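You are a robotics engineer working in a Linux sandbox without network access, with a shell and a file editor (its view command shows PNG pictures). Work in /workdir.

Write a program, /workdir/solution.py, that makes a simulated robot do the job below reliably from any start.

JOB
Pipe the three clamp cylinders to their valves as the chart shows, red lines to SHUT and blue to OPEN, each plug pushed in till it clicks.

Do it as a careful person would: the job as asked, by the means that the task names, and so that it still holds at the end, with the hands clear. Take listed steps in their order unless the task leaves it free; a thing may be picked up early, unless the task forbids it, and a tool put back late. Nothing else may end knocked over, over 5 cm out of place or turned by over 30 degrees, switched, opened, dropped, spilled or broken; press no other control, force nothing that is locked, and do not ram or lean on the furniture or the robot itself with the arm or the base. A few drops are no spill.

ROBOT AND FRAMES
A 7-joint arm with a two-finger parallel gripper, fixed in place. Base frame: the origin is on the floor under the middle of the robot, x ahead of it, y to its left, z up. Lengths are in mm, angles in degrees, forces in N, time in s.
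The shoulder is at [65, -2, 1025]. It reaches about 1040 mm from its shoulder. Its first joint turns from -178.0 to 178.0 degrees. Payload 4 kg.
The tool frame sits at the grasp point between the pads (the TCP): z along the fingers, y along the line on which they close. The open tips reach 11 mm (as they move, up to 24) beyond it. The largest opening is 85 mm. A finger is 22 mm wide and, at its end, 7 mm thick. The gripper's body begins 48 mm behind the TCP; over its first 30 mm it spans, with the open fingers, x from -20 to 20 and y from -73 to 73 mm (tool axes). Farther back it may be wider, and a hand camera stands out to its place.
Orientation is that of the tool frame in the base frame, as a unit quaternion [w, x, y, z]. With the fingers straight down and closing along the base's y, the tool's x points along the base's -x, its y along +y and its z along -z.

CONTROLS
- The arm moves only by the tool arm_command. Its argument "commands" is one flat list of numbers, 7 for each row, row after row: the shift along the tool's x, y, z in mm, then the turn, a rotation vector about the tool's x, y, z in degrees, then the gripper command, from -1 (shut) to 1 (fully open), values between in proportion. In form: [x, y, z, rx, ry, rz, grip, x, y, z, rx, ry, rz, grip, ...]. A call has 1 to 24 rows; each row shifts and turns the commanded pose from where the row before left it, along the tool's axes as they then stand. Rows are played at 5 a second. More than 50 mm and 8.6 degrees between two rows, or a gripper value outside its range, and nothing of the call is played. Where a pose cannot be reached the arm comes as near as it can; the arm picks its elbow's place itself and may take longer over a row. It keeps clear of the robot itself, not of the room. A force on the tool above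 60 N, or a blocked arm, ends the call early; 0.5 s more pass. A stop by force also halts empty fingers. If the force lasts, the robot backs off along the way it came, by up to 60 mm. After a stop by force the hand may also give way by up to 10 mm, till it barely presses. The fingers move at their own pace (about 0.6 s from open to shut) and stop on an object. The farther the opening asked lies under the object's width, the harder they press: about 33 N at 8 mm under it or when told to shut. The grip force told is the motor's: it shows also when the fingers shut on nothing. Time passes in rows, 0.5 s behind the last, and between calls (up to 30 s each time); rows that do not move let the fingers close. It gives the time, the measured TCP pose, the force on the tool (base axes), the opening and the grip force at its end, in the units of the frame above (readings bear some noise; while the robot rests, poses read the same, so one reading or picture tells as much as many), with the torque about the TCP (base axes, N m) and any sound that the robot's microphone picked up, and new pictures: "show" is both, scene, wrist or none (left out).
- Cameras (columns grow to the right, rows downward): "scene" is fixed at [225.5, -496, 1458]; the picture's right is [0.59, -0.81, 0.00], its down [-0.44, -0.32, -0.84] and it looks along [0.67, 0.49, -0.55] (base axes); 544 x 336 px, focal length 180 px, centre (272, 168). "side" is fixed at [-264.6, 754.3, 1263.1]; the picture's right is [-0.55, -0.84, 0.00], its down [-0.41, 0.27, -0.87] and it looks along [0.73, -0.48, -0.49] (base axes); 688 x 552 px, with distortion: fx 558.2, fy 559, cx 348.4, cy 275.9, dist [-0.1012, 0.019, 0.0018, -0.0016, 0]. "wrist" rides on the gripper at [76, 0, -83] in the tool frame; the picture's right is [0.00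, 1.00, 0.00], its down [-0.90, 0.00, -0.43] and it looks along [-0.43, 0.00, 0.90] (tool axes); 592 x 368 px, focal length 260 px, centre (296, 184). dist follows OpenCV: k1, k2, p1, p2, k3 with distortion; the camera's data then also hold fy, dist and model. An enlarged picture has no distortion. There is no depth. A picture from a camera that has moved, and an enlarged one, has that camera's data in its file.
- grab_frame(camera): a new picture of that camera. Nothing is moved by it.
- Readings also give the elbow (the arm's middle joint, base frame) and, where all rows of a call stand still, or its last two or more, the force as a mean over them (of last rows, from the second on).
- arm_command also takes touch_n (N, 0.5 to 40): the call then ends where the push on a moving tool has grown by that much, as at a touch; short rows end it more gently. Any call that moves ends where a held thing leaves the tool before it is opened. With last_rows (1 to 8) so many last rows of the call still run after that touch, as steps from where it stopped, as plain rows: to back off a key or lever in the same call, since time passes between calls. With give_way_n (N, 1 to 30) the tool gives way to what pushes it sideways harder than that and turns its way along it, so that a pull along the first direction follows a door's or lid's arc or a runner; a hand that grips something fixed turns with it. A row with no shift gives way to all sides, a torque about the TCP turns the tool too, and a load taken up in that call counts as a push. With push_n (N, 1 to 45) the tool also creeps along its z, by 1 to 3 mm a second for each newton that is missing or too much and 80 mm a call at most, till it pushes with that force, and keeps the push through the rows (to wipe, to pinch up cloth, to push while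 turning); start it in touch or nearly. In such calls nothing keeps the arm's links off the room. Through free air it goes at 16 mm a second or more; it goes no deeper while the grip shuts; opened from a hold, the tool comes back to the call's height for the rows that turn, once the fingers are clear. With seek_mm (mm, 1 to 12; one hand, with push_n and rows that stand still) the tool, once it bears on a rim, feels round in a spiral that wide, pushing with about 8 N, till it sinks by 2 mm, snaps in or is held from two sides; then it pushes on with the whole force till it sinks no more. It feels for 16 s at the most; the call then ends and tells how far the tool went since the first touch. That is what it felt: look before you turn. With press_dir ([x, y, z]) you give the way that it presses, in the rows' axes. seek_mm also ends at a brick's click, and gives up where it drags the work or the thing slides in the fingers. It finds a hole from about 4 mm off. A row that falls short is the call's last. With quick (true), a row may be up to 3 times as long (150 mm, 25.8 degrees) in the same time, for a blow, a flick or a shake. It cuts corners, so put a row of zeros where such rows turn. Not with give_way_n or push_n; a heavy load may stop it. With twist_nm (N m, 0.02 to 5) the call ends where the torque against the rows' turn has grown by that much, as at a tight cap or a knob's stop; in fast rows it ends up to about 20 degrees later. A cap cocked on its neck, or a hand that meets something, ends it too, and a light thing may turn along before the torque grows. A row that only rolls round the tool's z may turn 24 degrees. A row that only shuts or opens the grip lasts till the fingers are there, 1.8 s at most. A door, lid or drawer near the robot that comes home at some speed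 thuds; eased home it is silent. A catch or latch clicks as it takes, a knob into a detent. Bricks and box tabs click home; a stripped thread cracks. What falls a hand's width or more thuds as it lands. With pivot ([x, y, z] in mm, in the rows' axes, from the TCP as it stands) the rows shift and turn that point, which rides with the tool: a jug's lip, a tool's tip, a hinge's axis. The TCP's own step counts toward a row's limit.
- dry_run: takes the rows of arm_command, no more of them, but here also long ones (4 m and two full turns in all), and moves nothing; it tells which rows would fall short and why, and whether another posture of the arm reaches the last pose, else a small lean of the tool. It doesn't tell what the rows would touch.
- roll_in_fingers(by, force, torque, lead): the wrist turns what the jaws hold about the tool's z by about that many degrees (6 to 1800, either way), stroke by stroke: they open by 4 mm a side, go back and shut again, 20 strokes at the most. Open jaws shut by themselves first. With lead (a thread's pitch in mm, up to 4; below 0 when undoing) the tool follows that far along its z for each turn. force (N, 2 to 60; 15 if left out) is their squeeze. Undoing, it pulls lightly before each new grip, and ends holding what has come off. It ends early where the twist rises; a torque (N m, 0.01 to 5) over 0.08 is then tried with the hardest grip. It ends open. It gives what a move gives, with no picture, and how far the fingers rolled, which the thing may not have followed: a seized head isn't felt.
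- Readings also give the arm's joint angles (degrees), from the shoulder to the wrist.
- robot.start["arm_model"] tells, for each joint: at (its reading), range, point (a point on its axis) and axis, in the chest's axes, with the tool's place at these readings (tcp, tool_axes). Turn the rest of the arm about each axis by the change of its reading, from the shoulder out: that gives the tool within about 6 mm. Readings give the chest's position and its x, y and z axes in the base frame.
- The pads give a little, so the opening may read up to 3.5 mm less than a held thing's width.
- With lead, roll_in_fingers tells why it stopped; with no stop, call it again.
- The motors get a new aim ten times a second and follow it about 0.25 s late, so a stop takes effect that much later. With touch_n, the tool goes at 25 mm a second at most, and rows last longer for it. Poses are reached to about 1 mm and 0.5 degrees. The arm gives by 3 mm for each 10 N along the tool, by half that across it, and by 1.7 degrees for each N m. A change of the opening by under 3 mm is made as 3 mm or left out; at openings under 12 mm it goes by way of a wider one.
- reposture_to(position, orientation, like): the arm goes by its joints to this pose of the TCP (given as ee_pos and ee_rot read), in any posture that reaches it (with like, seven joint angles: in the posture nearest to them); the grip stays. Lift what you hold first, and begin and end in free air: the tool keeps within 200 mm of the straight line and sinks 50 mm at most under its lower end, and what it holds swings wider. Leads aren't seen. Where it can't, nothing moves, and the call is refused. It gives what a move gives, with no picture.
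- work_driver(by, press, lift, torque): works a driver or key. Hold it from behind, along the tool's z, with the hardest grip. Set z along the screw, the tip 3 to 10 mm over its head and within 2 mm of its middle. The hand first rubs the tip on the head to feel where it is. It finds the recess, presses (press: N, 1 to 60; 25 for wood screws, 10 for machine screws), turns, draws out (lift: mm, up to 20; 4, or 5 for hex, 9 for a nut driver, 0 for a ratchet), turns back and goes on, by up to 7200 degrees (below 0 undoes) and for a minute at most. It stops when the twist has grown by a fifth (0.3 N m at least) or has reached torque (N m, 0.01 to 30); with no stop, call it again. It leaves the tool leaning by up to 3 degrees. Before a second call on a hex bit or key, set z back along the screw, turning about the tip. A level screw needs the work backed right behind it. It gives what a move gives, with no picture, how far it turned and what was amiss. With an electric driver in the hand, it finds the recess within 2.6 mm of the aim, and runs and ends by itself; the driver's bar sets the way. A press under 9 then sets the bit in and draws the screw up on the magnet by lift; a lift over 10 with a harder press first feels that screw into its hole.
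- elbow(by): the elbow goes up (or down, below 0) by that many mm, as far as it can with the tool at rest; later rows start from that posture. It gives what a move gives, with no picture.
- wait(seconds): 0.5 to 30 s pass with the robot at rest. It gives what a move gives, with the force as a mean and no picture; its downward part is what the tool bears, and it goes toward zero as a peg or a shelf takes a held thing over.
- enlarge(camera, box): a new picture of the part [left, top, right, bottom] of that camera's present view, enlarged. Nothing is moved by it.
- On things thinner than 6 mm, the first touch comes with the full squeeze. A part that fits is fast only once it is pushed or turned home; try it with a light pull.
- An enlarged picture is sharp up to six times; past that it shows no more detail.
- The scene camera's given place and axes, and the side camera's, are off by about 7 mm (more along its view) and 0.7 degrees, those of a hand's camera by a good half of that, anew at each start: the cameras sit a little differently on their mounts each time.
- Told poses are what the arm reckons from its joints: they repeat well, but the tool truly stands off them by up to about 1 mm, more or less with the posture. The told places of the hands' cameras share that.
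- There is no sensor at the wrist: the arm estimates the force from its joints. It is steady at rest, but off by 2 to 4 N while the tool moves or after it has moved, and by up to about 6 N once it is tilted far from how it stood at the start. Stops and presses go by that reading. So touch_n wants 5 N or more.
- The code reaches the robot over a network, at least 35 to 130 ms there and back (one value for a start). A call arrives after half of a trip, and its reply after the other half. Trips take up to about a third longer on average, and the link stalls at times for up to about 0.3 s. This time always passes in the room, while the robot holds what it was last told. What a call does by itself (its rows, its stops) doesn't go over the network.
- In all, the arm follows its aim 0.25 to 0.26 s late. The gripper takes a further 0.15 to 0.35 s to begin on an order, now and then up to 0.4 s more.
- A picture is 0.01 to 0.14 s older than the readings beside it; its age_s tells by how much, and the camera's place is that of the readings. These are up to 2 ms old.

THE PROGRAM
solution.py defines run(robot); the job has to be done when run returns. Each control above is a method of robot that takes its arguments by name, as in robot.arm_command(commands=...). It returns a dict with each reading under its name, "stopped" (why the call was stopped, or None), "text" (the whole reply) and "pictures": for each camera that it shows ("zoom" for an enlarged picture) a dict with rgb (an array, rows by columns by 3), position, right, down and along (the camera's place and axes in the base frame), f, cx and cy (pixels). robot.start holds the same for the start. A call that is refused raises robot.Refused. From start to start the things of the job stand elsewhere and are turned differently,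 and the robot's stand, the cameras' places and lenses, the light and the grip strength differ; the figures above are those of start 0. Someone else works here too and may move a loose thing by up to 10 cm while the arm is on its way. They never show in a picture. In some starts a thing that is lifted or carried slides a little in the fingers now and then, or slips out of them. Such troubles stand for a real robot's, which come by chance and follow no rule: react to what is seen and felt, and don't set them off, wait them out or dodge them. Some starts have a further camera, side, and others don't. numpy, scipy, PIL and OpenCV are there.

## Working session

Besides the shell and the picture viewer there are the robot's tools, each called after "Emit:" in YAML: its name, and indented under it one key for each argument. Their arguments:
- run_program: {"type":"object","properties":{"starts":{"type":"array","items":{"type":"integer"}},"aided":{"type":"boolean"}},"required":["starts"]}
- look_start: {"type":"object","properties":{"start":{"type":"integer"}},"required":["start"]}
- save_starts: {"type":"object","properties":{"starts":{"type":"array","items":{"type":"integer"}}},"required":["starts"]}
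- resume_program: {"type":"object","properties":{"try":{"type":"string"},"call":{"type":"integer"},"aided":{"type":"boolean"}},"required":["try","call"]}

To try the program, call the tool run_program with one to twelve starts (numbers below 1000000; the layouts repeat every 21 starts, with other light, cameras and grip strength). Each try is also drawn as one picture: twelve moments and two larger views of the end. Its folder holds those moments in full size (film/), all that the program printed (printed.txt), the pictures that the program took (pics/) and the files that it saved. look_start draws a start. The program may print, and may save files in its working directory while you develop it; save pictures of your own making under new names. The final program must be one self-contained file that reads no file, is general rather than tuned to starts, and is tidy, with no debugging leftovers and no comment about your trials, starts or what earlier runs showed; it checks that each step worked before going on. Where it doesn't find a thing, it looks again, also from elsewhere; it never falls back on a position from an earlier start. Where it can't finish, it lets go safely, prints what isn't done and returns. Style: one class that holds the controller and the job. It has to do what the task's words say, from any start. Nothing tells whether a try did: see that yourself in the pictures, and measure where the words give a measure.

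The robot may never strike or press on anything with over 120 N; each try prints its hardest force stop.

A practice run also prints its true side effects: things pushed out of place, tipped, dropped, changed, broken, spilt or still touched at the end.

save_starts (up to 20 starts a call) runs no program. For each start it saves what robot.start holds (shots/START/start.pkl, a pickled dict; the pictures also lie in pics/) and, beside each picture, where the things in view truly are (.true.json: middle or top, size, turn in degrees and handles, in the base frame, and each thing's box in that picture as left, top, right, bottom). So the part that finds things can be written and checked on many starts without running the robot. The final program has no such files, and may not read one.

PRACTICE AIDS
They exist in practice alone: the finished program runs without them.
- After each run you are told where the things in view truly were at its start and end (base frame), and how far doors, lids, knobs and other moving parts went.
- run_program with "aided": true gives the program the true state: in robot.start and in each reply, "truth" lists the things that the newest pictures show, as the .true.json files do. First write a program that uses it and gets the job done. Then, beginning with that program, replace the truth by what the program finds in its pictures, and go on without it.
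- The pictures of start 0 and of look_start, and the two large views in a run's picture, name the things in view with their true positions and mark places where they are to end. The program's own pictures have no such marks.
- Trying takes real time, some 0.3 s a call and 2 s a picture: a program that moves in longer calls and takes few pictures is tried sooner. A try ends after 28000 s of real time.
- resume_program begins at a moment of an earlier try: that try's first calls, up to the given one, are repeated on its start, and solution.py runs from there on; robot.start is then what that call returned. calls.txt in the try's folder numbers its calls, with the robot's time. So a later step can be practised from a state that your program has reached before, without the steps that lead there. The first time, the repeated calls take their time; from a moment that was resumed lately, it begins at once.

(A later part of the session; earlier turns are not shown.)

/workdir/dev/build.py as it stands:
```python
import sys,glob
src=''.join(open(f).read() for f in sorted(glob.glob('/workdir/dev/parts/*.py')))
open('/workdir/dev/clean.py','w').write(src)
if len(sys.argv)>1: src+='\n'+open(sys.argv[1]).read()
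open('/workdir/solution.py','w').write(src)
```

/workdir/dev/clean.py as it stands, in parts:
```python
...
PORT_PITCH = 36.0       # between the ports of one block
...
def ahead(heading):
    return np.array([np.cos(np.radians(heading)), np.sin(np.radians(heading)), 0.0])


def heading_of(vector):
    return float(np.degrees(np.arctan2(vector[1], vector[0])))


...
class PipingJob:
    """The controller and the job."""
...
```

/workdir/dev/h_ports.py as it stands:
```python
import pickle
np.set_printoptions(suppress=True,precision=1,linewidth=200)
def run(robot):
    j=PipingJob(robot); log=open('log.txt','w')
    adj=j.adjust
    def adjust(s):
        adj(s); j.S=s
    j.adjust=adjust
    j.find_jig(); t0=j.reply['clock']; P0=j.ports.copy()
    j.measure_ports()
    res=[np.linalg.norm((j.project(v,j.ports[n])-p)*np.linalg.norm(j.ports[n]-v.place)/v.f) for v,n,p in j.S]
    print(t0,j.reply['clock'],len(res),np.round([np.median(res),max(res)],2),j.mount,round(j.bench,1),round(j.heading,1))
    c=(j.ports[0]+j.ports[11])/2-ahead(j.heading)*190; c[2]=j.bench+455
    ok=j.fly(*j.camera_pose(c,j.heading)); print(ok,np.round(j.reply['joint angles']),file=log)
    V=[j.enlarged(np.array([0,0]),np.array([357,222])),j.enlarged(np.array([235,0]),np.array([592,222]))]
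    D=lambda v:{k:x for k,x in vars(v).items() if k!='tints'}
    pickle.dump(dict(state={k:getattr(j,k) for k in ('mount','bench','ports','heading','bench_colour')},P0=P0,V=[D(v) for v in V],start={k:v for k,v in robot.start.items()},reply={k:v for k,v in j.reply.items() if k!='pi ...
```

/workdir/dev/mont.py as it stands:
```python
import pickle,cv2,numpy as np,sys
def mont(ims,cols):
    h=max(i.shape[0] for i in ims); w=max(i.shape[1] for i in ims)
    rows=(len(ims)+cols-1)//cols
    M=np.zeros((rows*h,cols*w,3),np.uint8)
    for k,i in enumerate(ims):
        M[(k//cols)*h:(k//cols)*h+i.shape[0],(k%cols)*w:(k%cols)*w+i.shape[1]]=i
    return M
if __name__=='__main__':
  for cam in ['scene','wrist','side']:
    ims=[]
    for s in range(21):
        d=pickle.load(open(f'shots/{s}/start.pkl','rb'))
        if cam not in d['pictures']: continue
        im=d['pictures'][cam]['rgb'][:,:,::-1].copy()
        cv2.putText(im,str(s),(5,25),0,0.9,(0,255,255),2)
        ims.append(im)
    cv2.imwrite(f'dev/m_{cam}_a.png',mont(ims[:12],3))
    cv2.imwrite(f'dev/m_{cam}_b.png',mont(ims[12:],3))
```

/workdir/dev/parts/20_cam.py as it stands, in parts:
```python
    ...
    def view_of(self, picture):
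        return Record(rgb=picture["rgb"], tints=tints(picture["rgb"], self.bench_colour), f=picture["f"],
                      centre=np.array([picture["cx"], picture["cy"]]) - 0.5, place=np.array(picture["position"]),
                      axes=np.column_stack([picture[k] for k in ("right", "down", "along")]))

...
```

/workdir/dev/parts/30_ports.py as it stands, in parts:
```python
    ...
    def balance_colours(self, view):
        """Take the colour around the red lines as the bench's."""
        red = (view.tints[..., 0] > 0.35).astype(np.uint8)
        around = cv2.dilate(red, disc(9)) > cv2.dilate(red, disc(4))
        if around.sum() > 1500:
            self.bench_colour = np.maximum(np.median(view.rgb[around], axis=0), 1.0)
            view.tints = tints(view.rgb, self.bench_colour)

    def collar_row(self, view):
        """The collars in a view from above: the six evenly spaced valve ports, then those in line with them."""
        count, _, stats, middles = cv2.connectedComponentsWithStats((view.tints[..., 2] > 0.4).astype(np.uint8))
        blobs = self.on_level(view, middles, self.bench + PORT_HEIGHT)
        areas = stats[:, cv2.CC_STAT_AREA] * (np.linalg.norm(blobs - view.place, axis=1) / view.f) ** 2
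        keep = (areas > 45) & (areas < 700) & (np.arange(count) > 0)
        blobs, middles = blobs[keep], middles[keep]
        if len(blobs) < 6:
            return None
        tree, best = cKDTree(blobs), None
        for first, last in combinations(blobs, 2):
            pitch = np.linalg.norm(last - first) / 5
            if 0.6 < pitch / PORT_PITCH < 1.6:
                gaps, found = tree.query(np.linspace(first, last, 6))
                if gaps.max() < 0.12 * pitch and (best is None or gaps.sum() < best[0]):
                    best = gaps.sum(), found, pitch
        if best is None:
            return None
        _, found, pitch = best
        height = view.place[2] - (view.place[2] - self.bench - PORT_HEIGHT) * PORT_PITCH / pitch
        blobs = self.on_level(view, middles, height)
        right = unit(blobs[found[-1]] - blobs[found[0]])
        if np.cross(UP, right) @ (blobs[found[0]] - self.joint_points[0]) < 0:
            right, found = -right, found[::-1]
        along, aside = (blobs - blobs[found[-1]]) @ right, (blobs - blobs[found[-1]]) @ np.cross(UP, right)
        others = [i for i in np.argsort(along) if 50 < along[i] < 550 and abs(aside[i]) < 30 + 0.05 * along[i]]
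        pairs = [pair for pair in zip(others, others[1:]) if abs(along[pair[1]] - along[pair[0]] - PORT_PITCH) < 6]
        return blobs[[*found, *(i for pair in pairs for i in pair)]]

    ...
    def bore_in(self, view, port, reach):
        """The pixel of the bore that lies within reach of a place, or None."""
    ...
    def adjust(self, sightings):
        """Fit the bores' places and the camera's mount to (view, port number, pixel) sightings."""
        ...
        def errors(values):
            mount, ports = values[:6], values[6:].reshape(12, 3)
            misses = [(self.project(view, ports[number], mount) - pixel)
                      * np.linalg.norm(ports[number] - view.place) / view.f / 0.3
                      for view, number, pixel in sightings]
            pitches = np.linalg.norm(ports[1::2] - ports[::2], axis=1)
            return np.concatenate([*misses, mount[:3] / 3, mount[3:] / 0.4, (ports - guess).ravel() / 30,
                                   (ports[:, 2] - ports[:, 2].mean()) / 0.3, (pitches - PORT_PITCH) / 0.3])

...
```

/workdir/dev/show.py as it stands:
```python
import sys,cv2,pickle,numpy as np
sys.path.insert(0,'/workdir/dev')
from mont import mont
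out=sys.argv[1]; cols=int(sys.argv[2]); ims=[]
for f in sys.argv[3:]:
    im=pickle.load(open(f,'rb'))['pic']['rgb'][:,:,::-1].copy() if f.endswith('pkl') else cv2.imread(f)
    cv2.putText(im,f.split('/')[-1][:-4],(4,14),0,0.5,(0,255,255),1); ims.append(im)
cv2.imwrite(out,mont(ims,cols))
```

View /workdir/dev/v.png

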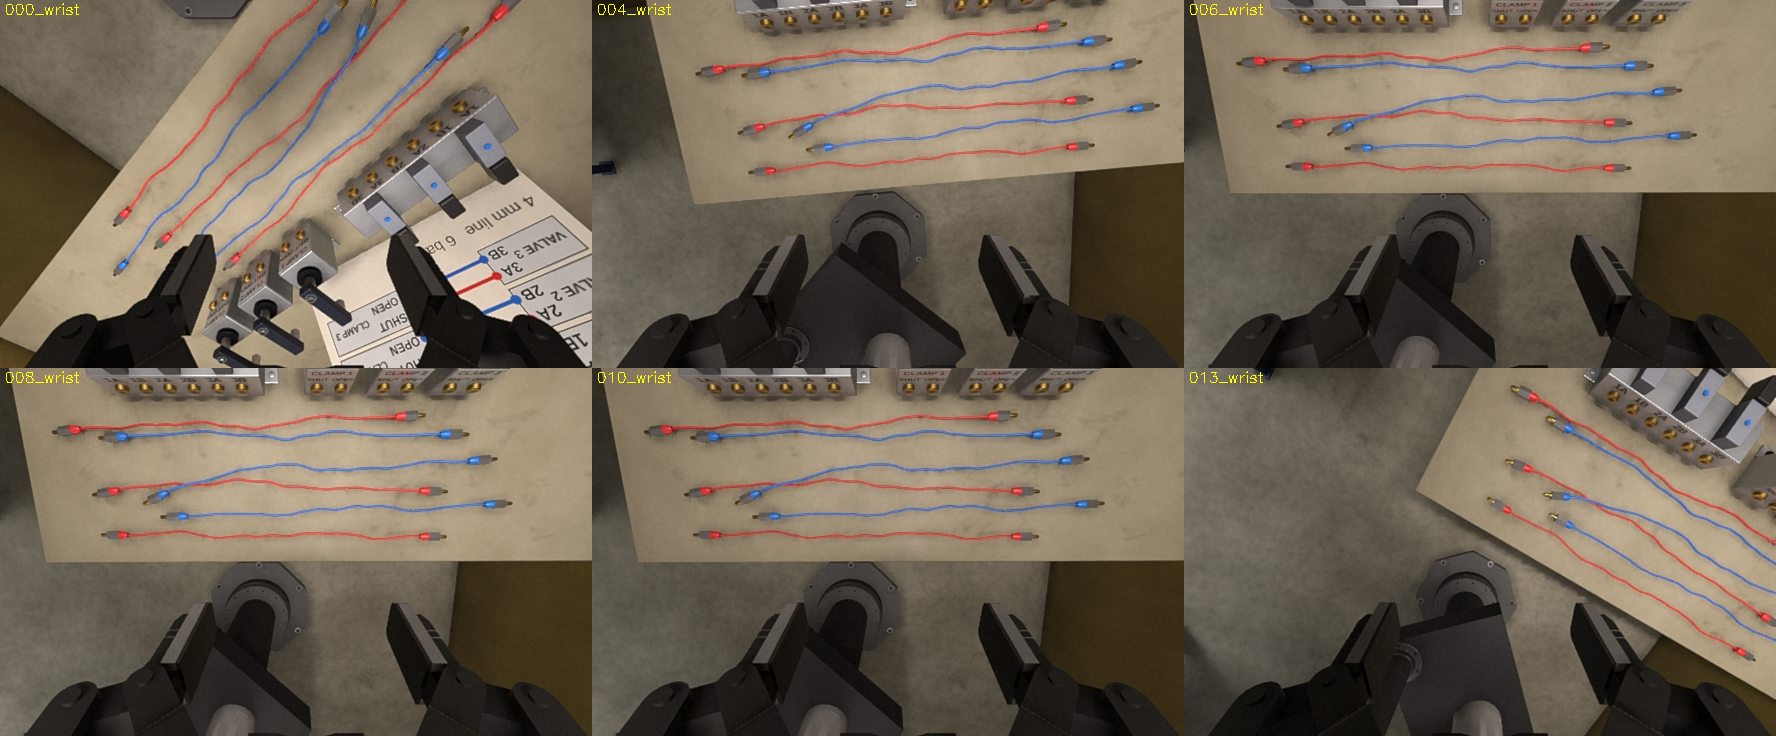

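```bash
cd /workdir; cat runs/011_start12/pics/006_wrist.json; echo; cat > dev/lib.py <<'E'
import sys,pickle,time,json,glob,os; sys.path.insert(0,'/workdir/dev')
from mont import mont
os.system('python3 /workdir/dev/build.py >/dev/null') if False else None
exec(''.join(open(f).read() for f in sorted(glob.glob('/workdir/dev/parts/*.py'))))
np.set_printoptions(suppress=True,precision=1,linewidth=200)
def pic(path):
    d=json.load(open(path[:-4]+'.json')); d={k:(np.array(v) if isinstance(v,list) else v) for k,v in d.items()}
    d['rgb']=cv2.imread(path)[:,:,::-1].copy(); return d
def job(s):
    return PipingJob(Record(start=pickle.load(open(f'/workdir/shots/{s}/start.pkl','rb'))))
def tshow(t): return (t[...,[1,2,0]]*255).astype(np.uint8)
E
cat > dev/t9.py <<'E'
exec(open('dev/lib.py').read())
ims=[]
j=job(12); v=j.view_of(pic('runs/011_start12/pics/006_wrist.png')); j.balance_colours(v); print(j.bench_colour, j.collar_row(v))
ims+=[cv2.resize(x[:92,60:540],None,fx=3,fy=3) for x in (v.rgb[:,:,::-1],tshow(v.tints))]
j=job(19)
for f in sorted(glob.glob('runs/012_start19/pics/*wrist.png'))[1:]:
    v=j.view_of(pic(f)); j.balance_colours(v); r=j.collar_row(v); print(f,j.bench_colour, None if r is None else (len(r),r[0]))
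ims+=[cv2.resize(x[:120,60:540],None,fx=3,fy=3) for x in (v.rgb[:,:,::-1],tshow(v.tints))]
cv2.imwrite('dev/v.png',mont(ims,1))
E
python3 dev/t9.py;  python3 dev/show.py dev/w.png 3 runs/012_start19/pics/*zoom.png
```

```text
{"position": [474.7, 224.3, 1204.7], "right": [0.7025, -0.7117, -0.0005], "down": [-0.6991, -0.6901, 0.1871], "along": [-0.1335, -0.1311, -0.9823], "f": 260.2, "cx": 296.0, "cy": 184.0, "age_s": 0.03}
[161. 146. 123.] [[411.8 527.9 776. ]
 [437.2 502.3 776. ]
 [462.4 476.5 776. ]
 [487.9 450.8 776. ]
 [513.3 425.5 776. ]
 [538.5 400.  776. ]
 [617.6 320.8 776. ]
 [643.  295.3 776. ]
 [687.6 249.9 776. ]
 [713.3 224.  776. ]
 [703.1 179.4 776. ]
 [757.7 179.1 776. ]
 [757.7 179.1 776. ]
 [783.2 153.1 776. ]]
runs/012_start19/pics/004_wrist.png [155. 148. 133.] None
runs/012_start19/pics/006_wrist.png [174. 165. 148.] (14, array([307.7, 494.7, 781.6]))
runs/012_start19/pics/008_wrist.png [167. 158. 141.] (16, array([307.9, 494. , 781.9]))
runs/012_start19/pics/010_wrist.png [172. 163. 146.] (16, array([307.8, 495. , 781. ]))
runs/012_start19/pics/013_wrist.png [161. 153. 137.] (8, array([306.9, 495.7, 787.8]))
runs/012_start19/pics/015_wrist.png [165. 157. 140.] (16, array([307.7, 494.7, 780.7]))
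runs/012_start19/pics/017_wrist.png [175. 166. 149.] (16, array([308. , 494.6, 781. ]))
runs/012_start19/pics/020_wrist.png [160. 152. 136.] (16, array([307.9, 495.3, 780.3]))
runs/012_start19/pics/022_wrist.png [163. 154. 138.] (12, array([305.6, 494. , 780.7]))
```

View /workdir/dev/v.png

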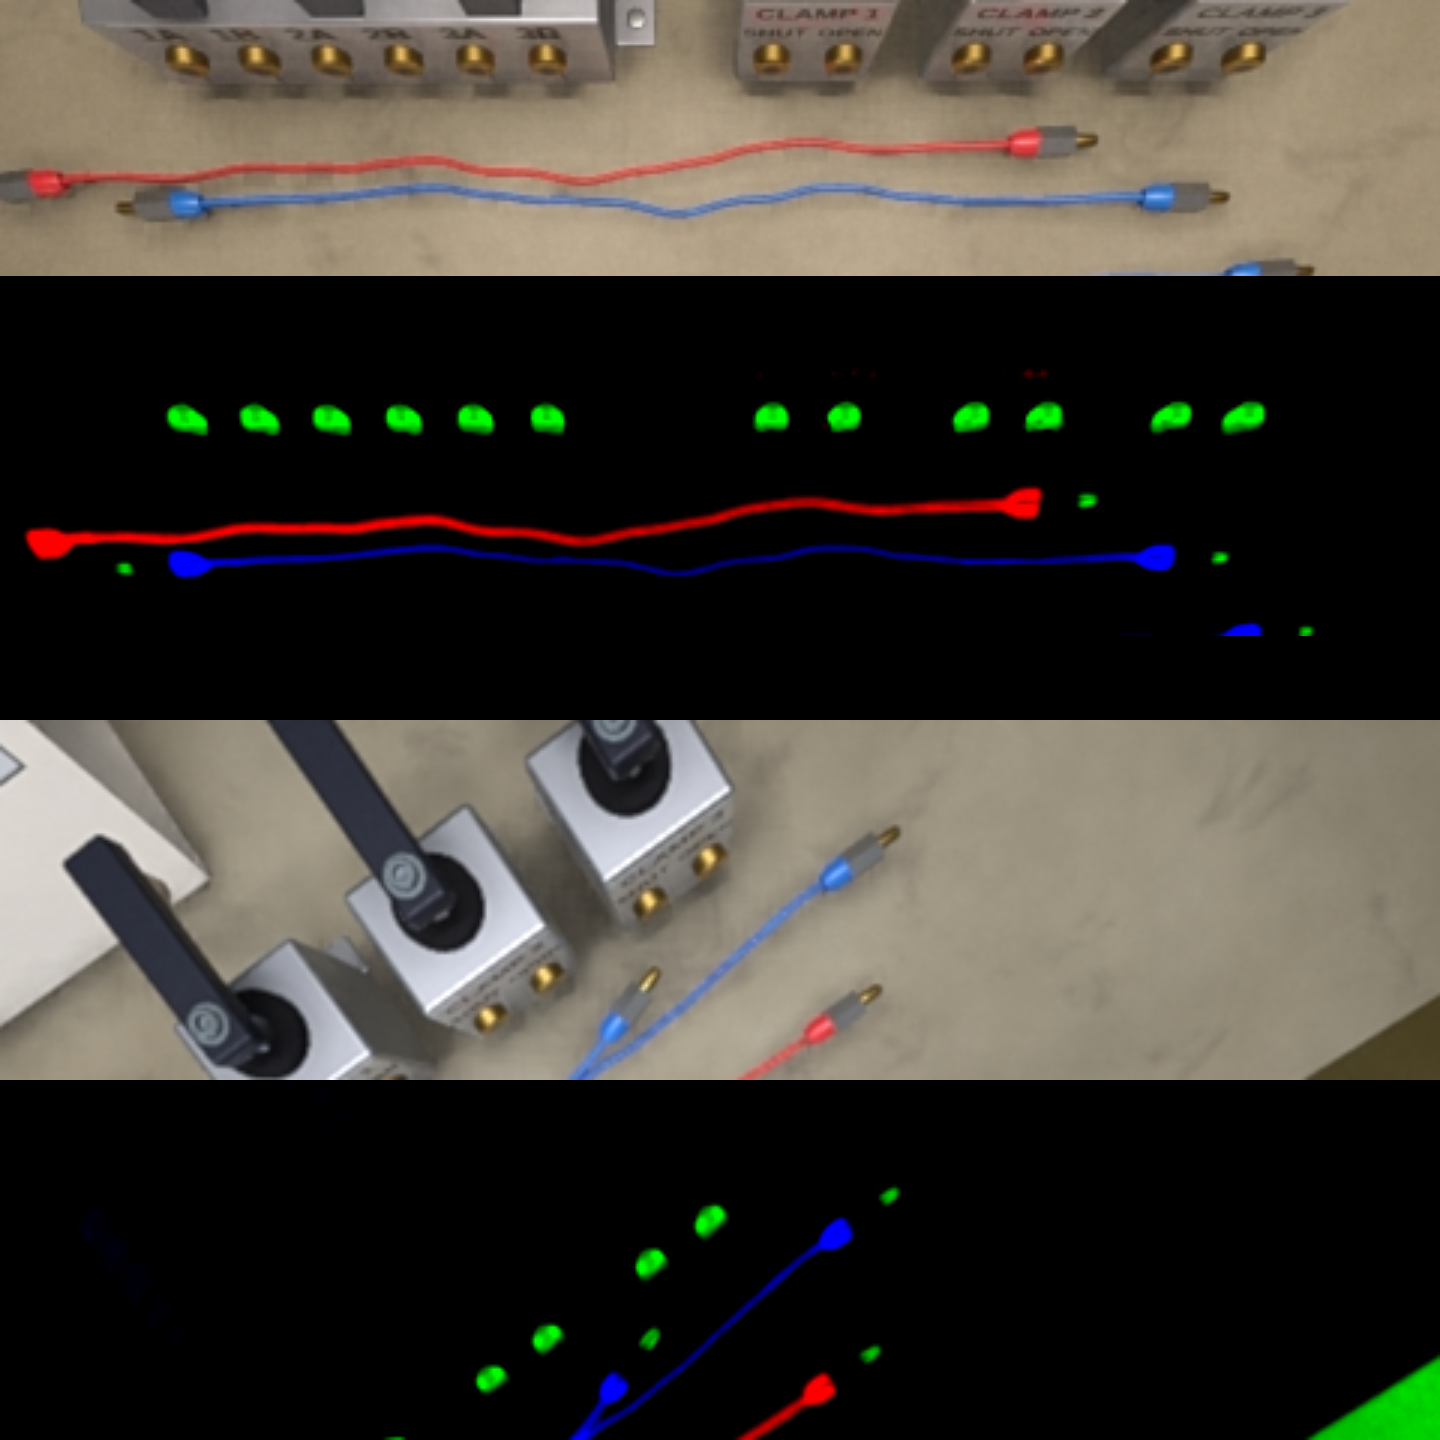

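```bash
cd /workdir; python3 - <<'E'
p='dev/parts/30_ports.py'; s=open(p).read()
s=s.replace("blobs, middles = blobs[keep], middles[keep]","blobs, middles, areas = blobs[keep], middles[keep], areas[keep]")
s=s.replace("""                if gaps.max() < 0.12 * pitch and (best is None or gaps.sum() < best[0]):""","""                if gaps.max() < 0.12 * pitch and areas[found].min() > 0.5 * areas[found].max() \\
                        and (best is None or gaps.sum() < best[0]):""")
s=s.replace("""        others = [i for i in np.argsort(along) if 50 < along[i] < 550 and abs(aside[i]) < 30 + 0.05 * along[i]]
        pairs = [pair for pair in zip(others, others[1:]) if abs(along[pair[1]] - along[pair[0]] - PORT_PITCH) < 6]
""","""        others = [i for i in np.argsort(along) if 50 < along[i] < 550 and abs(aside[i]) < 15 + 0.03 * along[i]
                  and areas[i] > 0.55 * np.median(areas[found])]
        pairs = [(a, b) for a, b in combinations(others, 2)
                 if np.hypot(along[b] - along[a] - PORT_PITCH, aside[b] - aside[a]) < 5]
""")
s=s.replace("mount[:3] / 3,","mount[:3] / (3, 3, 6),")
open(p,'w').write(s)
E
python3 dev/t9.py | grep -v '^ '; python3 dev/build.py dev/h_ports.py
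```

```text
[161. 146. 123.] [[411.8 527.9 776. ]
runs/012_start19/pics/004_wrist.png [155. 148. 133.] None
runs/012_start19/pics/006_wrist.png [174. 165. 148.] (12, array([307.7, 494.7, 781.6]))
runs/012_start19/pics/008_wrist.png [167. 158. 141.] (12, array([307.9, 494. , 781.9]))
runs/012_start19/pics/010_wrist.png [172. 163. 146.] (12, array([307.8, 495. , 781. ]))
runs/012_start19/pics/013_wrist.png [161. 153. 137.] (8, array([306.9, 495.7, 787.8]))
runs/012_start19/pics/015_wrist.png [165. 157. 140.] (12, array([307.7, 494.7, 780.7]))
runs/012_start19/pics/017_wrist.png [175. 166. 149.] (12, array([308. , 494.6, 781. ]))
runs/012_start19/pics/020_wrist.png [160. 152. 136.] (12, array([307.9, 495.3, 780.3]))
runs/012_start19/pics/022_wrist.png [163. 154. 138.] (12, array([305.6, 494. , 780.7]))
```

Emit:
run_program:
  starts: [13,14,15,16,17,18,19,20]
  aided: true

```text
start 13: the program crashed; ended at 41 s after 25 calls; force stops 0; side effects: none; picture: runs/013_start13/film.png
truly, at the start (base frame, mm): red air line middle [434.0, 108.0, 743.0]; red air plug middle [241.0, 318.0, 747.0], turned 43.0 degrees; red air plug middle [626.0, -102.0, 747.0], turned 43.0 degrees; red air line middle [482.0, 179.0, 743.0]; red air plug middle [288.0, 388.0, 747.0], turned 43.0 degrees; red air plug middle [679.0, -27.0, 747.0], turned 43.0 degrees; red air line middle [511.0, 284.0, 743.0]; red air plug middle [341.0, 493.0, 747.0], turned 65.0 degrees; red air plug middle [677.0, 62.0, 747.0], turned 39.0 degrees; blue air line middle [552.0, 36.0, 743.0]; blue air plug middle [351.0, 238.0, 747.0], turned 45.0 degrees; blue air plug middle [754.0, -165.0, 747.0], turned 45.0 degrees; blue air line middle [545.0, 127.0, 743.0]; blue air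 plug middle [350.0, 334.0, 747.0], turned 44.0 degrees; blue air plug middle [740.0, -81.0, 747.0], turned 43.0 degrees; blue air line middle [578.0, 240.0, 744.0]
truly, at the end (base frame, mm): red air line middle [434.0, 108.0, 743.0]; red air plug middle [241.0, 318.0, 747.0], turned 43.0 degrees; red air plug middle [626.0, -102.0, 747.0], turned 43.0 degrees; red air line middle [482.0, 179.0, 743.0]; red air plug middle [288.0, 388.0, 747.0], turned 43.0 degrees; red air plug middle [679.0, -27.0, 747.0], turned 43.0 degrees; red air line middle [511.0, 284.0, 743.0]; red air plug middle [341.0, 493.0, 747.0], turned 65.0 degrees; red air plug middle [677.0, 62.0, 747.0], turned 39.0 degrees; blue air line middle [552.0, 36.0, 743.0]; blue air plug middle [351.0, 238.0, 747.0], turned 45.0 degrees; blue air plug middle [754.0, -165.0, 747.0], turned 45.0 degrees; blue air line middle [545.0, 127.0, 743.0]; blue air plug middle [350.0, 334.0, 747.0], turned 44.0 degrees; blue air plug middle [740.0, -81.0, 747.0], turned 43.0 degrees; blue air line middle [578.0, 240.0, 744.0]
Traceback (most recent call last):
  File "solution.py", line 440, in run
    j.measure_ports()
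    ~~~~~~~~~~~~~~~^^
  File "solution.py", line 428, in measure_ports
    raise GiveUp("the ports could not be measured")
<run_path>.GiveUp: the ports could not be measured

start 14: the program ran to its end; ended at 33 s after 20 calls; force stops 0; side effects: none; picture: runs/013_start14/film.png
truly, at the start (base frame, mm): red air line middle [393.0, 145.0, 743.0]; red air plug middle [185.0, 340.0, 747.0], turned 47.0 degrees; red air plug middle [601.0, -49.0, 747.0], turned 47.0 degrees; red air line middle [469.0, 142.0, 743.0]; red air plug middle [260.0, 335.0, 747.0], turned 48.0 degrees; red air plug middle [678.0, -51.0, 747.0], turned 47.0 degrees; red air line middle [490.0, 251.0, 743.0]; red air plug middle [287.0, 449.0, 747.0], turned 45.0 degrees; red air plug middle [678.0, 44.0, 747.0], turned 29.0 degrees; blue air line middle [390.0, 227.0, 744.0]; blue air plug middle [194.0, 430.0, 747.0], turned 43.0 degrees; blue air plug middle [583.0, 25.0, 747.0], turned 56.0 degrees; blue air line middle [539.0, 153.0, 744.0]; blue air plug middle [359.0, 355.0, 747.0], turned 17.0 degrees; blue air plug middle [762.0, -20.0, 747.0], turned 43.0 degrees; blue air line middle [530.0, 299.0, 743.0]
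truly, at the end (base frame, mm): red air line middle [393.0, 145.0, 743.0]; red air plug middle [185.0, 340.0, 747.0], turned 47.0 degrees; red air plug middle [601.0, -49.0, 747.0], turned 47.0 degrees; red air line middle [469.0, 142.0, 743.0]; red air plug middle [260.0, 335.0, 747.0], turned 48.0 degrees; red air plug middle [678.0, -51.0, 747.0], turned 47.0 degrees; red air line middle [490.0, 251.0, 743.0]; red air plug middle [287.0, 449.0, 747.0], turned 45.0 degrees; red air plug middle [678.0, 44.0, 747.0], turned 29.0 degrees; blue air line middle [390.0, 227.0, 744.0]; blue air plug middle [194.0, 430.0, 747.0], turned 43.0 degrees; blue air plug middle [583.0, 25.0, 747.0], turned 56.0 degrees; blue air line middle [539.0, 153.0, 744.0]; blue air plug middle [359.0, 355.0, 747.0], turned 17.0 degrees; blue air plug middle [762.0, -20.0, 747.0], turned 43.0 degrees; blue air line middle [530.0, 299.0, 743.0]
11.9 28.8 33 [0.1 0.3] [-0.6  0.5  0.2  0.3  0.1  0.4] 739.9 44.8

start 15: the program ran to its end; ended at 40 s after 26 calls; force stops 0; side effects: none; picture: runs/013_start15/film.png
truly, at the start (base frame, mm): red air line middle [480.0, -42.0, 743.0]; red air plug middle [473.0, 243.0, 747.0], turned 2.0 degrees; red air plug middle [488.0, -326.0, 747.0], turned 2.0 degrees; red air line middle [565.0, -64.0, 743.0]; red air plug middle [558.0, 221.0, 747.0], turned 1.0 degrees; red air plug middle [572.0, -349.0, 747.0], turned 1.0 degrees; red air line middle [615.0, -36.0, 743.0]; red air plug middle [608.0, 249.0, 747.0], turned 1.0 degrees; red air plug middle [610.0, -320.0, 747.0], turned -2.0 degrees; blue air line middle [519.0, -184.0, 743.0]; blue air plug middle [534.0, 101.0, 747.0], turned -3.0 degrees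; blue air plug middle [505.0, -468.0, 747.0], turned -3.0 degrees; blue air line middle [602.0, -213.0, 743.0]; blue air plug middle [590.0, 72.0, 747.0], turned 3.0 degrees; blue air plug middle [616.0, -498.0, 747.0], turned 4.0 degrees; blue air line middle [659.0, -124.0, 743.0]
truly, at the end (base frame, mm): red air line middle [480.0, -42.0, 743.0]; red air plug middle [473.0, 243.0, 747.0], turned 2.0 degrees; red air plug middle [488.0, -326.0, 747.0], turned 2.0 degrees; red air line middle [565.0, -64.0, 743.0]; red air plug middle [558.0, 221.0, 747.0], turned 1.0 degrees; red air plug middle [572.0, -349.0, 747.0], turned 1.0 degrees; red air line middle [615.0, -36.0, 743.0]; red air plug middle [608.0, 249.0, 747.0], turned 1.0 degrees; red air plug middle [610.0, -320.0, 747.0], turned -2.0 degrees; blue air line middle [519.0, -184.0, 743.0]; blue air plug middle [534.0, 101.0, 747.0], turned -3.0 degrees; blue air plug middle [505.0, -468.0, 747.0], turned -3.0 degrees; blue air line middle [602.0, -213.0, 743.0]; blue air plug middle [590.0, 72.0, 747.0], turned 3.0 degrees; blue air plug middle [616.0, -498.0, 747.0], turned 4.0 degrees; blue air line middle [659.0, -124.0, 743.0]
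8.6 36.6 56 [0.1 0.6] [-1.8 -1.3 -0.3 -0.2 -0.3  0.4] 742.5 0.0

start 16: the program ran to its end; ended at 41 s after 28 calls; force stops 0; side effects: none; picture: runs/013_start16/film.png
truly, at the start (base frame, mm): red air line middle [330.0, 153.0, 743.0]; red air plug middle [126.0, 352.0, 747.0], turned 46.0 degrees; red air plug middle [523.0, -56.0, 747.0], turned 39.0 degrees; red air line middle [328.0, 267.0, 743.0]; red air plug middle [135.0, 475.0, 747.0], turned 43.0 degrees; red air plug middle [527.0, 66.0, 747.0], turned 44.0 degrees; red air line middle [441.0, 284.0, 743.0]; red air plug middle [223.0, 469.0, 747.0], turned 50.0 degrees; red air plug middle [659.0, 101.0, 747.0], turned 50.0 degrees; blue air line middle [396.0, 114.0, 743.0]; blue air plug middle [200.0, 321.0, 747.0], turned 43.0 degrees; blue air plug middle [591.0, -94.0, 747.0], turned 37.0 degrees; blue air line middle [484.0, 156.0, 744.0]; blue air plug middle [332.0, 393.0, 747.0], turned 26.0 degrees; blue air plug middle [682.0, -45.0, 747.0], turned 46.0 degrees; blue air line middle [442.0, 220.0, 743.0]
truly, at the end (base frame, mm): red air line middle [330.0, 153.0, 743.0]; red air plug middle [126.0, 352.0, 747.0], turned 46.0 degrees; red air plug middle [523.0, -56.0, 747.0], turned 39.0 degrees; red air line middle [328.0, 267.0, 743.0]; red air plug middle [135.0, 475.0, 747.0], turned 43.0 degrees; red air plug middle [527.0, 66.0, 747.0], turned 44.0 degrees; red air line middle [441.0, 284.0, 743.0]; red air plug middle [223.0, 469.0, 747.0], turned 50.0 degrees; red air plug middle [659.0, 101.0, 747.0], turned 50.0 degrees; blue air line middle [396.0, 114.0, 743.0]; blue air plug middle [200.0, 321.0, 747.0], turned 43.0 degrees;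 blue air plug middle [591.0, -94.0, 747.0], turned 37.0 degrees; blue air line middle [484.0, 156.0, 744.0]; blue air plug middle [332.0, 393.0, 747.0], turned 26.0 degrees; blue air plug middle [682.0, -45.0, 747.0], turned 46.0 degrees; blue air line middle [442.0, 220.0, 743.0]
10.4 37.8 55 [0.2 0.5] [-0.6 -2.3  0.4  0.3 -0.  -0.3] 740.9 45.0

start 17: the program crashed; ended at 36 s after 23 calls; force stops 0; side effects: none; picture: runs/013_start17/film.png
truly, at the start (base frame, mm): red air line middle [436.0, 84.0, 743.0]; red air plug middle [233.0, 285.0, 747.0], turned 45.0 degrees; red air plug middle [638.0, -116.0, 747.0], turned 45.0 degrees; red air line middle [460.0, 194.0, 743.0]; red air plug middle [262.0, 399.0, 747.0], turned 44.0 degrees; red air plug middle [659.0, -10.0, 747.0], turned 44.0 degrees; red air line middle [508.0, 251.0, 743.0]; red air plug middle [315.0, 461.0, 747.0], turned 43.0 degrees; red air plug middle [701.0, 41.0, 747.0], turned 43.0 degrees; blue air line middle [555.0, 57.0, 743.0]; blue air plug middle [339.0, 244.0, 747.0], turned 49.0 degrees; blue air plug middle [771.0, -128.0, 747.0], turned 49.0 degrees; blue air line middle [535.0, 148.0, 743.0]; blue air plug middle [335.0, 351.0, 747.0], turned 45.0 degrees; blue air plug middle [736.0, -54.0, 747.0], turned 45.0 degrees; blue air line middle [572.0, 266.0, 743.0]
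truly, at the end (base frame, mm): red air line middle [436.0, 84.0, 743.0]; red air plug middle [233.0, 285.0, 747.0], turned 45.0 degrees; red air plug middle [638.0, -116.0, 747.0], turned 45.0 degrees; red air line middle [460.0, 194.0, 743.0]; red air plug middle [262.0, 399.0, 747.0], turned 44.0 degrees; red air plug middle [659.0, -10.0, 747.0], turned 44.0 degrees; red air line middle [508.0, 251.0, 743.0]; red air plug middle [315.0, 461.0, 747.0], turned 43.0 degrees; red air plug middle [701.0, 41.0, 747.0], turned 43.0 degrees; blue air line middle [555.0, 57.0, 743.0]; blue air plug middle [339.0, 244.0, 747.0], turned 49.0 degrees; blue air plug middle [771.0, -128.0, 747.0], turned 49.0 degrees; blue air line middle [535.0, 148.0, 743.0]; blue air plug middle [335.0, 351.0, 747.0], turned 45.0 degrees; blue air plug middle [736.0, -54.0, 747.0], turned 45.0 degrees; blue air line middle [572.0, 266.0, 743.0]
Traceback (most recent call last):
  File "solution.py", line 440, in run
    j.measure_ports()
    ~~~~~~~~~~~~~~~^^
  File "solution.py", line 428, in measure_ports
    raise GiveUp("the ports could not be measured")
<run_path>.GiveUp: the ports could not be measured

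start 18: the program ran to its end; ended at 40 s after 26 calls; force stops 0; side effects: none; picture: runs/013_start18/film.png
truly, at the start (base frame, mm): red air line middle [352.0, 261.0, 743.0]; red air plug middle [146.0, 459.0, 747.0], turned 46.0 degrees; red air plug middle [557.0, 64.0, 747.0], turned 46.0 degrees; red air line middle [401.0, 318.0, 743.0]; red air plug middle [216.0, 534.0, 747.0], turned 41.0 degrees; red air plug middle [591.0, 106.0, 747.0], turned 41.0 degrees; red air line middle [421.0, 388.0, 743.0]; red air plug middle [221.0, 591.0, 747.0], turned 45.0 degrees; red air plug middle [621.0, 185.0, 747.0], turned 45.0 degrees; blue air line middle [448.0, 214.0, 743.0]; blue air plug middle [255.0, 423.0, 747.0], turned 43.0 degrees; blue air plug middle [642.0, 5.0, 747.0], turned 43.0 degrees; blue air line middle [514.0, 255.0, 743.0]; blue air plug middle [329.0, 470.0, 747.0], turned 31.0 degrees; blue air plug middle [723.0, 61.0, 747.0], turned 48.0 degrees; blue air line middle [567.0, 310.0, 743.0]
truly, at the end (base frame, mm): red air line middle [352.0, 261.0, 743.0]; red air plug middle [146.0, 459.0, 747.0], turned 46.0 degrees; red air plug middle [557.0, 64.0, 747.0], turned 46.0 degrees; red air line middle [401.0, 318.0, 743.0]; red air plug middle [216.0, 534.0, 747.0], turned 41.0 degrees; red air plug middle [591.0, 106.0, 747.0], turned 41.0 degrees; red air line middle [421.0, 388.0, 743.0]; red air plug middle [221.0, 591.0, 747.0], turned 45.0 degrees; red air plug middle [621.0, 185.0, 747.0], turned 45.0 degrees; blue air line middle [448.0, 214.0, 743.0]; blue air plug middle [255.0, 423.0, 747.0], turned 43.0 degrees; blue air plug middle [642.0, 5.0, 747.0], turned 43.0 degrees; blue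 air line middle [514.0, 255.0, 743.0]; blue air plug middle [329.0, 470.0, 747.0], turned 31.0 degrees; blue air plug middle [723.0, 61.0, 747.0], turned 48.0 degrees; blue air line middle [567.0, 310.0, 743.0]
8.8 36.6 56 [0.1 0.3] [-0.6  3.3 -2.4 -0.3  0.4 -0.1] 740.7 45.0

start 19: the program crashed; ended at 40 s after 25 calls; force stops 0; side effects: none; picture: runs/013_start19/film.png
truly, at the start (base frame, mm): red air line middle [231.0, 250.0, 743.0]; red air plug middle [45.0, 466.0, 747.0], turned 41.0 degrees; red air plug middle [417.0, 33.0, 747.0], turned 41.0 degrees; red air line middle [335.0, 233.0, 743.0]; red air plug middle [125.0, 426.0, 747.0], turned 47.0 degrees; red air plug middle [545.0, 40.0, 747.0], turned 47.0 degrees; red air line middle [423.0, 236.0, 743.0]; red air plug middle [220.0, 436.0, 747.0], turned 45.0 degrees; red air plug middle [626.0, 36.0, 747.0], turned 45.0 degrees; blue air line middle [297.0, 207.0, 744.0]; blue air plug middle [63.0, 358.0, 747.0], turned 76.0 degrees; blue air plug middle [506.0, 14.0, 747.0], turned 47.0 degrees; blue air line middle [394.0, 331.0, 743.0]; blue air plug middle [209.0, 544.0, 747.0], turned 48.0 degrees; blue air plug middle [607.0, 153.0, 747.0], turned 62.0 degrees; blue air line middle [501.0, 241.0, 744.0]
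truly, at the end (base frame, mm): red air line middle [231.0, 250.0, 743.0]; red air plug middle [45.0, 466.0, 747.0], turned 41.0 degrees; red air plug middle [417.0, 33.0, 747.0], turned 41.0 degrees; red air line middle [335.0, 233.0, 743.0]; red air plug middle [125.0, 426.0, 747.0], turned 47.0 degrees; red air plug middle [545.0, 40.0, 747.0], turned 47.0 degrees; red air line middle [423.0, 236.0, 743.0]; red air plug middle [220.0, 436.0, 747.0], turned 45.0 degrees; red air plug middle [626.0, 36.0, 747.0], turned 45.0 degrees; blue air line middle [297.0, 207.0, 744.0]; blue air plug middle [63.0, 358.0, 747.0], turned 76.0 degrees; blue air plug middle [506.0, 14.0, 747.0], turned 47.0 degrees; blue air line middle [394.0, 331.0, 743.0]; blue air plug middle [209.0, 544.0, 747.0], turned 48.0 degrees; blue air plug middle [607.0, 153.0, 747.0], turned 62.0 degrees; blue air line middle [501.0, 241.0, 744.0]
Traceback (most recent call last):
  File "solution.py", line 440, in run
    j.measure_ports()
    ~~~~~~~~~~~~~~~^^
  File "solution.py", line 428, in measure_ports
    raise GiveUp("the ports could not be measured")
<run_path>.GiveUp: the ports could not be measured

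start 20: the program ran to its end; ended at 48 s after 31 calls; force stops 0; side effects: none; picture: runs/013_start20/film.png
truly, at the start (base frame, mm): red air line middle [337.0, -128.0, 743.0]; red air plug middle [326.0, 157.0, 747.0], turned 2.0 degrees; red air plug middle [348.0, -412.0, 747.0], turned 2.0 degrees; red air line middle [411.0, -109.0, 743.0]; red air plug middle [404.0, 176.0, 747.0], turned 2.0 degrees; red air plug middle [420.0, -394.0, 747.0], turned 2.0 degrees; red air line middle [485.0, -108.0, 743.0]; red air plug middle [503.0, 176.0, 747.0], turned -4.0 degrees; red air plug middle [466.0, -393.0, 747.0], turned -4.0 degrees; blue air line middle [353.0, -220.0, 743.0]; blue air plug middle [372.0, 64.0, 747.0], turned -4.0 degrees; blue air plug middle [336.0, -505.0, 747.0], turned -4.0 degrees; blue air line middle [451.0, -232.0, 743.0]; blue air plug middle [454.0, 53.0, 747.0], turned 0.0 degrees; blue air plug middle [449.0, -517.0, 747.0], turned 0.0 degrees; blue air line middle [517.0, -255.0, 743.0]
truly, at the end (base frame, mm): red air line middle [337.0, -128.0, 743.0]; red air plug middle [326.0, 157.0, 747.0], turned 2.0 degrees; red air plug middle [348.0, -412.0, 747.0], turned 2.0 degrees; red air line middle [411.0, -109.0, 743.0]; red air plug middle [404.0, 176.0, 747.0], turned 2.0 degrees; red air plug middle [420.0, -394.0, 747.0], turned 2.0 degrees; red air line middle [485.0, -108.0, 743.0]; red air plug middle [503.0, 176.0, 747.0], turned -4.0 degrees; red air plug middle [466.0, -393.0, 747.0], turned -4.0 degrees; blue air line middle [353.0, -220.0, 743.0]; blue air plug middle [372.0, 64.0, 747.0], turned -4.0 degrees; blue air plug middle [336.0, -505.0, 747.0], turned -4.0 degrees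; blue air line middle [451.0, -232.0, 743.0]; blue air plug middle [454.0, 53.0, 747.0], turned 0.0 degrees; blue air plug middle [449.0, -517.0, 747.0], turned 0.0 degrees; blue air line middle [517.0, -255.0, 743.0]
13.3 44.4 55 [0.1 0.3] [-1.3  5.1 -2.8  0.2 -0.2  0.4] 741.9 -0.0
```

```bash
cd /workdir; cat > dev/t10.py <<'E'
exec(open('dev/lib.py').read())
for run,s in [(13,13),(13,17),(13,19),(13,15),(12,12),(13,14),(13,16),(13,18),(13,20)]:
    j=job(s); d=f'runs/{run:03d}_start{s}/pics/'
    v=j.view_of(pic(sorted(glob.glob(d+'*wrist.png'))[-1])); j.balance_colours(v); r=j.collar_row(v); j.ports=r; j.heading=heading_of(r[-1]-r[0])+90
    views=[j.view_of(pic(f)) for f in sorted(glob.glob(d+'*zoom.png'))][:6]
    for reach in (15,8,4):
        S=[(v,n,j.bore_in(v,p,reach)) for v in views for n,p in enumerate(j.ports)]; S=[x for x in S if x[2] is not None]
        j.adjust(S)
    print(s,[''.join('x' if any(x[0] is v and x[1]==n for x in S) else '.' for n in range(12)) for v in views],j.mount,round(j.bench,1))
    u=ahead(j.heading); w=ahead(j.heading-90)
    print('   v',np.diff(j.ports@w),'u',(j.ports-j.ports[0])@u)
E
python3 dev/t10.py;  python3 dev/show.py dev/v.png 3 $(ls runs/013_start17/pics/*zoom.png | head -6)
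```

```text
13 ['xx.xx.......', 'xx.xxx......', 'xx.xxx......', '........xxxx', '......xxxxxx', '.......xxxx.'] [-4.1  0.3 -5.2 -0.1 -0.1 -0.4] 740.8
   v [ 36.   36.6  35.4  36.   35.9 111.9  36.   64.   36.   64.   36. ] u [ 0.   0.1  6.8  0.3  0.4  0.4 -0.2 -0.3 -0.2 -0.2 -0.   0. ]
17 ['xxxx.x......', 'xxxxxx......', 'xxxxxx......', '........xxx.', '.......xxxxx', '.......xxxxx'] [ 0.  -0.7  4.1 -0.   0.1  0.1] 740.5
   v [ 36.   36.   36.   36.1  36.  112.6  35.1  64.   36.   64.   36. ] u [ 0.   0.2  0.4  0.5  0.8  1.   7.1 -0.9 -0.7 -0.6 -0.3  0. ]
19 ['xx..........', 'xx...x......', 'x....x......', '........xxxx', '......xxxxxx', '.......xx.x.'] [-1.4  0.2  2.1  0.  -0.3 -0.7] 741.1
   v [ 36.1  40.8  36.   31.5  35.4 112.   36.   64.   36.   63.9  36. ] u [ 0.   0.2  7.6  7.   7.5  1.2 -1.4 -1.2 -0.8 -0.5 -0.2  0. ]
15 ['xxxxxx......', 'xxxxxx......', 'xxxxxx......', '.......xxxxx', '......xxxxxx', '.......xxxxx'] [-2.5 -1.1 -0.8 -0.1 -0.2  0.3] 742.8
   v [ 36.   36.   36.   36.   36.  111.8  36.   64.   36.   64.   36. ] u [ 0.  -0.1  0.   0.1  0.3  0.4 -0.7 -0.6 -0.4 -0.4 -0.1  0. ]
12 ['xxxxxx......', 'xxxxxx......', 'xxxxxx......', '.......xxxxx', '......xxx.xx', '.......xx.x.'] [-1.8 -3.8 -8.  -0.2 -0.   0.1] 742.0
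   v [ 35.9  35.8  35.9  35.9  35.9 112.6  36.   63.8  36.   63.5  35.9] u [ 0.  -0.2 -0.4 -0.5 -0.8 -0.9  1.2  1.5  0.7  0.7  0.2  0. ]
14 ['xxxxxx......', 'xxxxxx......', 'xxxxxx......', '......x.xxx.', '......xxxxxx', '.......xxxxx'] [-0.6  0.5  0.2  0.3  0.1  0.4] 739.9
   v [ 36.1  36.   36.   35.9  36.  112.   35.9  64.   35.9  63.9  36.1] u [ 0.  -0.2 -0.4 -0.9 -1.1 -1.4  2.3  1.9  1.1  0.8  0.2  0. ]
16 ['xxxxxx......', 'xxxxxx......', 'xxxxxx......', '......xxxxx.', '......xxxxxx', '.......xxxx.'] [-0.1 -2.8  1.3  0.2 -0.1  0.1] 740.3
   v [ 36.   36.   36.   36.   36.  111.6  36.   64.1  36.   63.9  36. ] u [ 0.  -0.2 -0.4 -0.6 -0.8 -1.   1.3  1.2  0.8  0.6  0.2 -0. ]
18 ['xxxxxx......', 'xxxxxx......', 'xxxxxx......', '......xxxxx.', '......xxxxxx', '......xxxxx.'] [-0.4  3.4 -2.  -0.3  0.3  0. ] 740.6
   v [ 36.   36.1  36.   36.   36.  111.8  36.   64.1  36.   64.1  35.9] u [ 0.  -0.  -0.  -0.1 -0.1 -0.1  0.3  0.3  0.2  0.2  0.2  0. ]
20 ['xxxxxx......', 'xxxxxx......', 'xxxxxx......', '.......xxxx.', '......xxxxxx', '.......xxxxx'] [-1.6  4.8 -2.   0.1 -0.2  0.3] 741.5
   v [ 36.   35.9  36.   36.   36.  112.3  36.   64.   36.   64.   36. ] u [ 0.   0.   0.3  0.1  0.1  0.2 -0.2 -0.2 -0.1 -0.1 -0.   0. ]
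```

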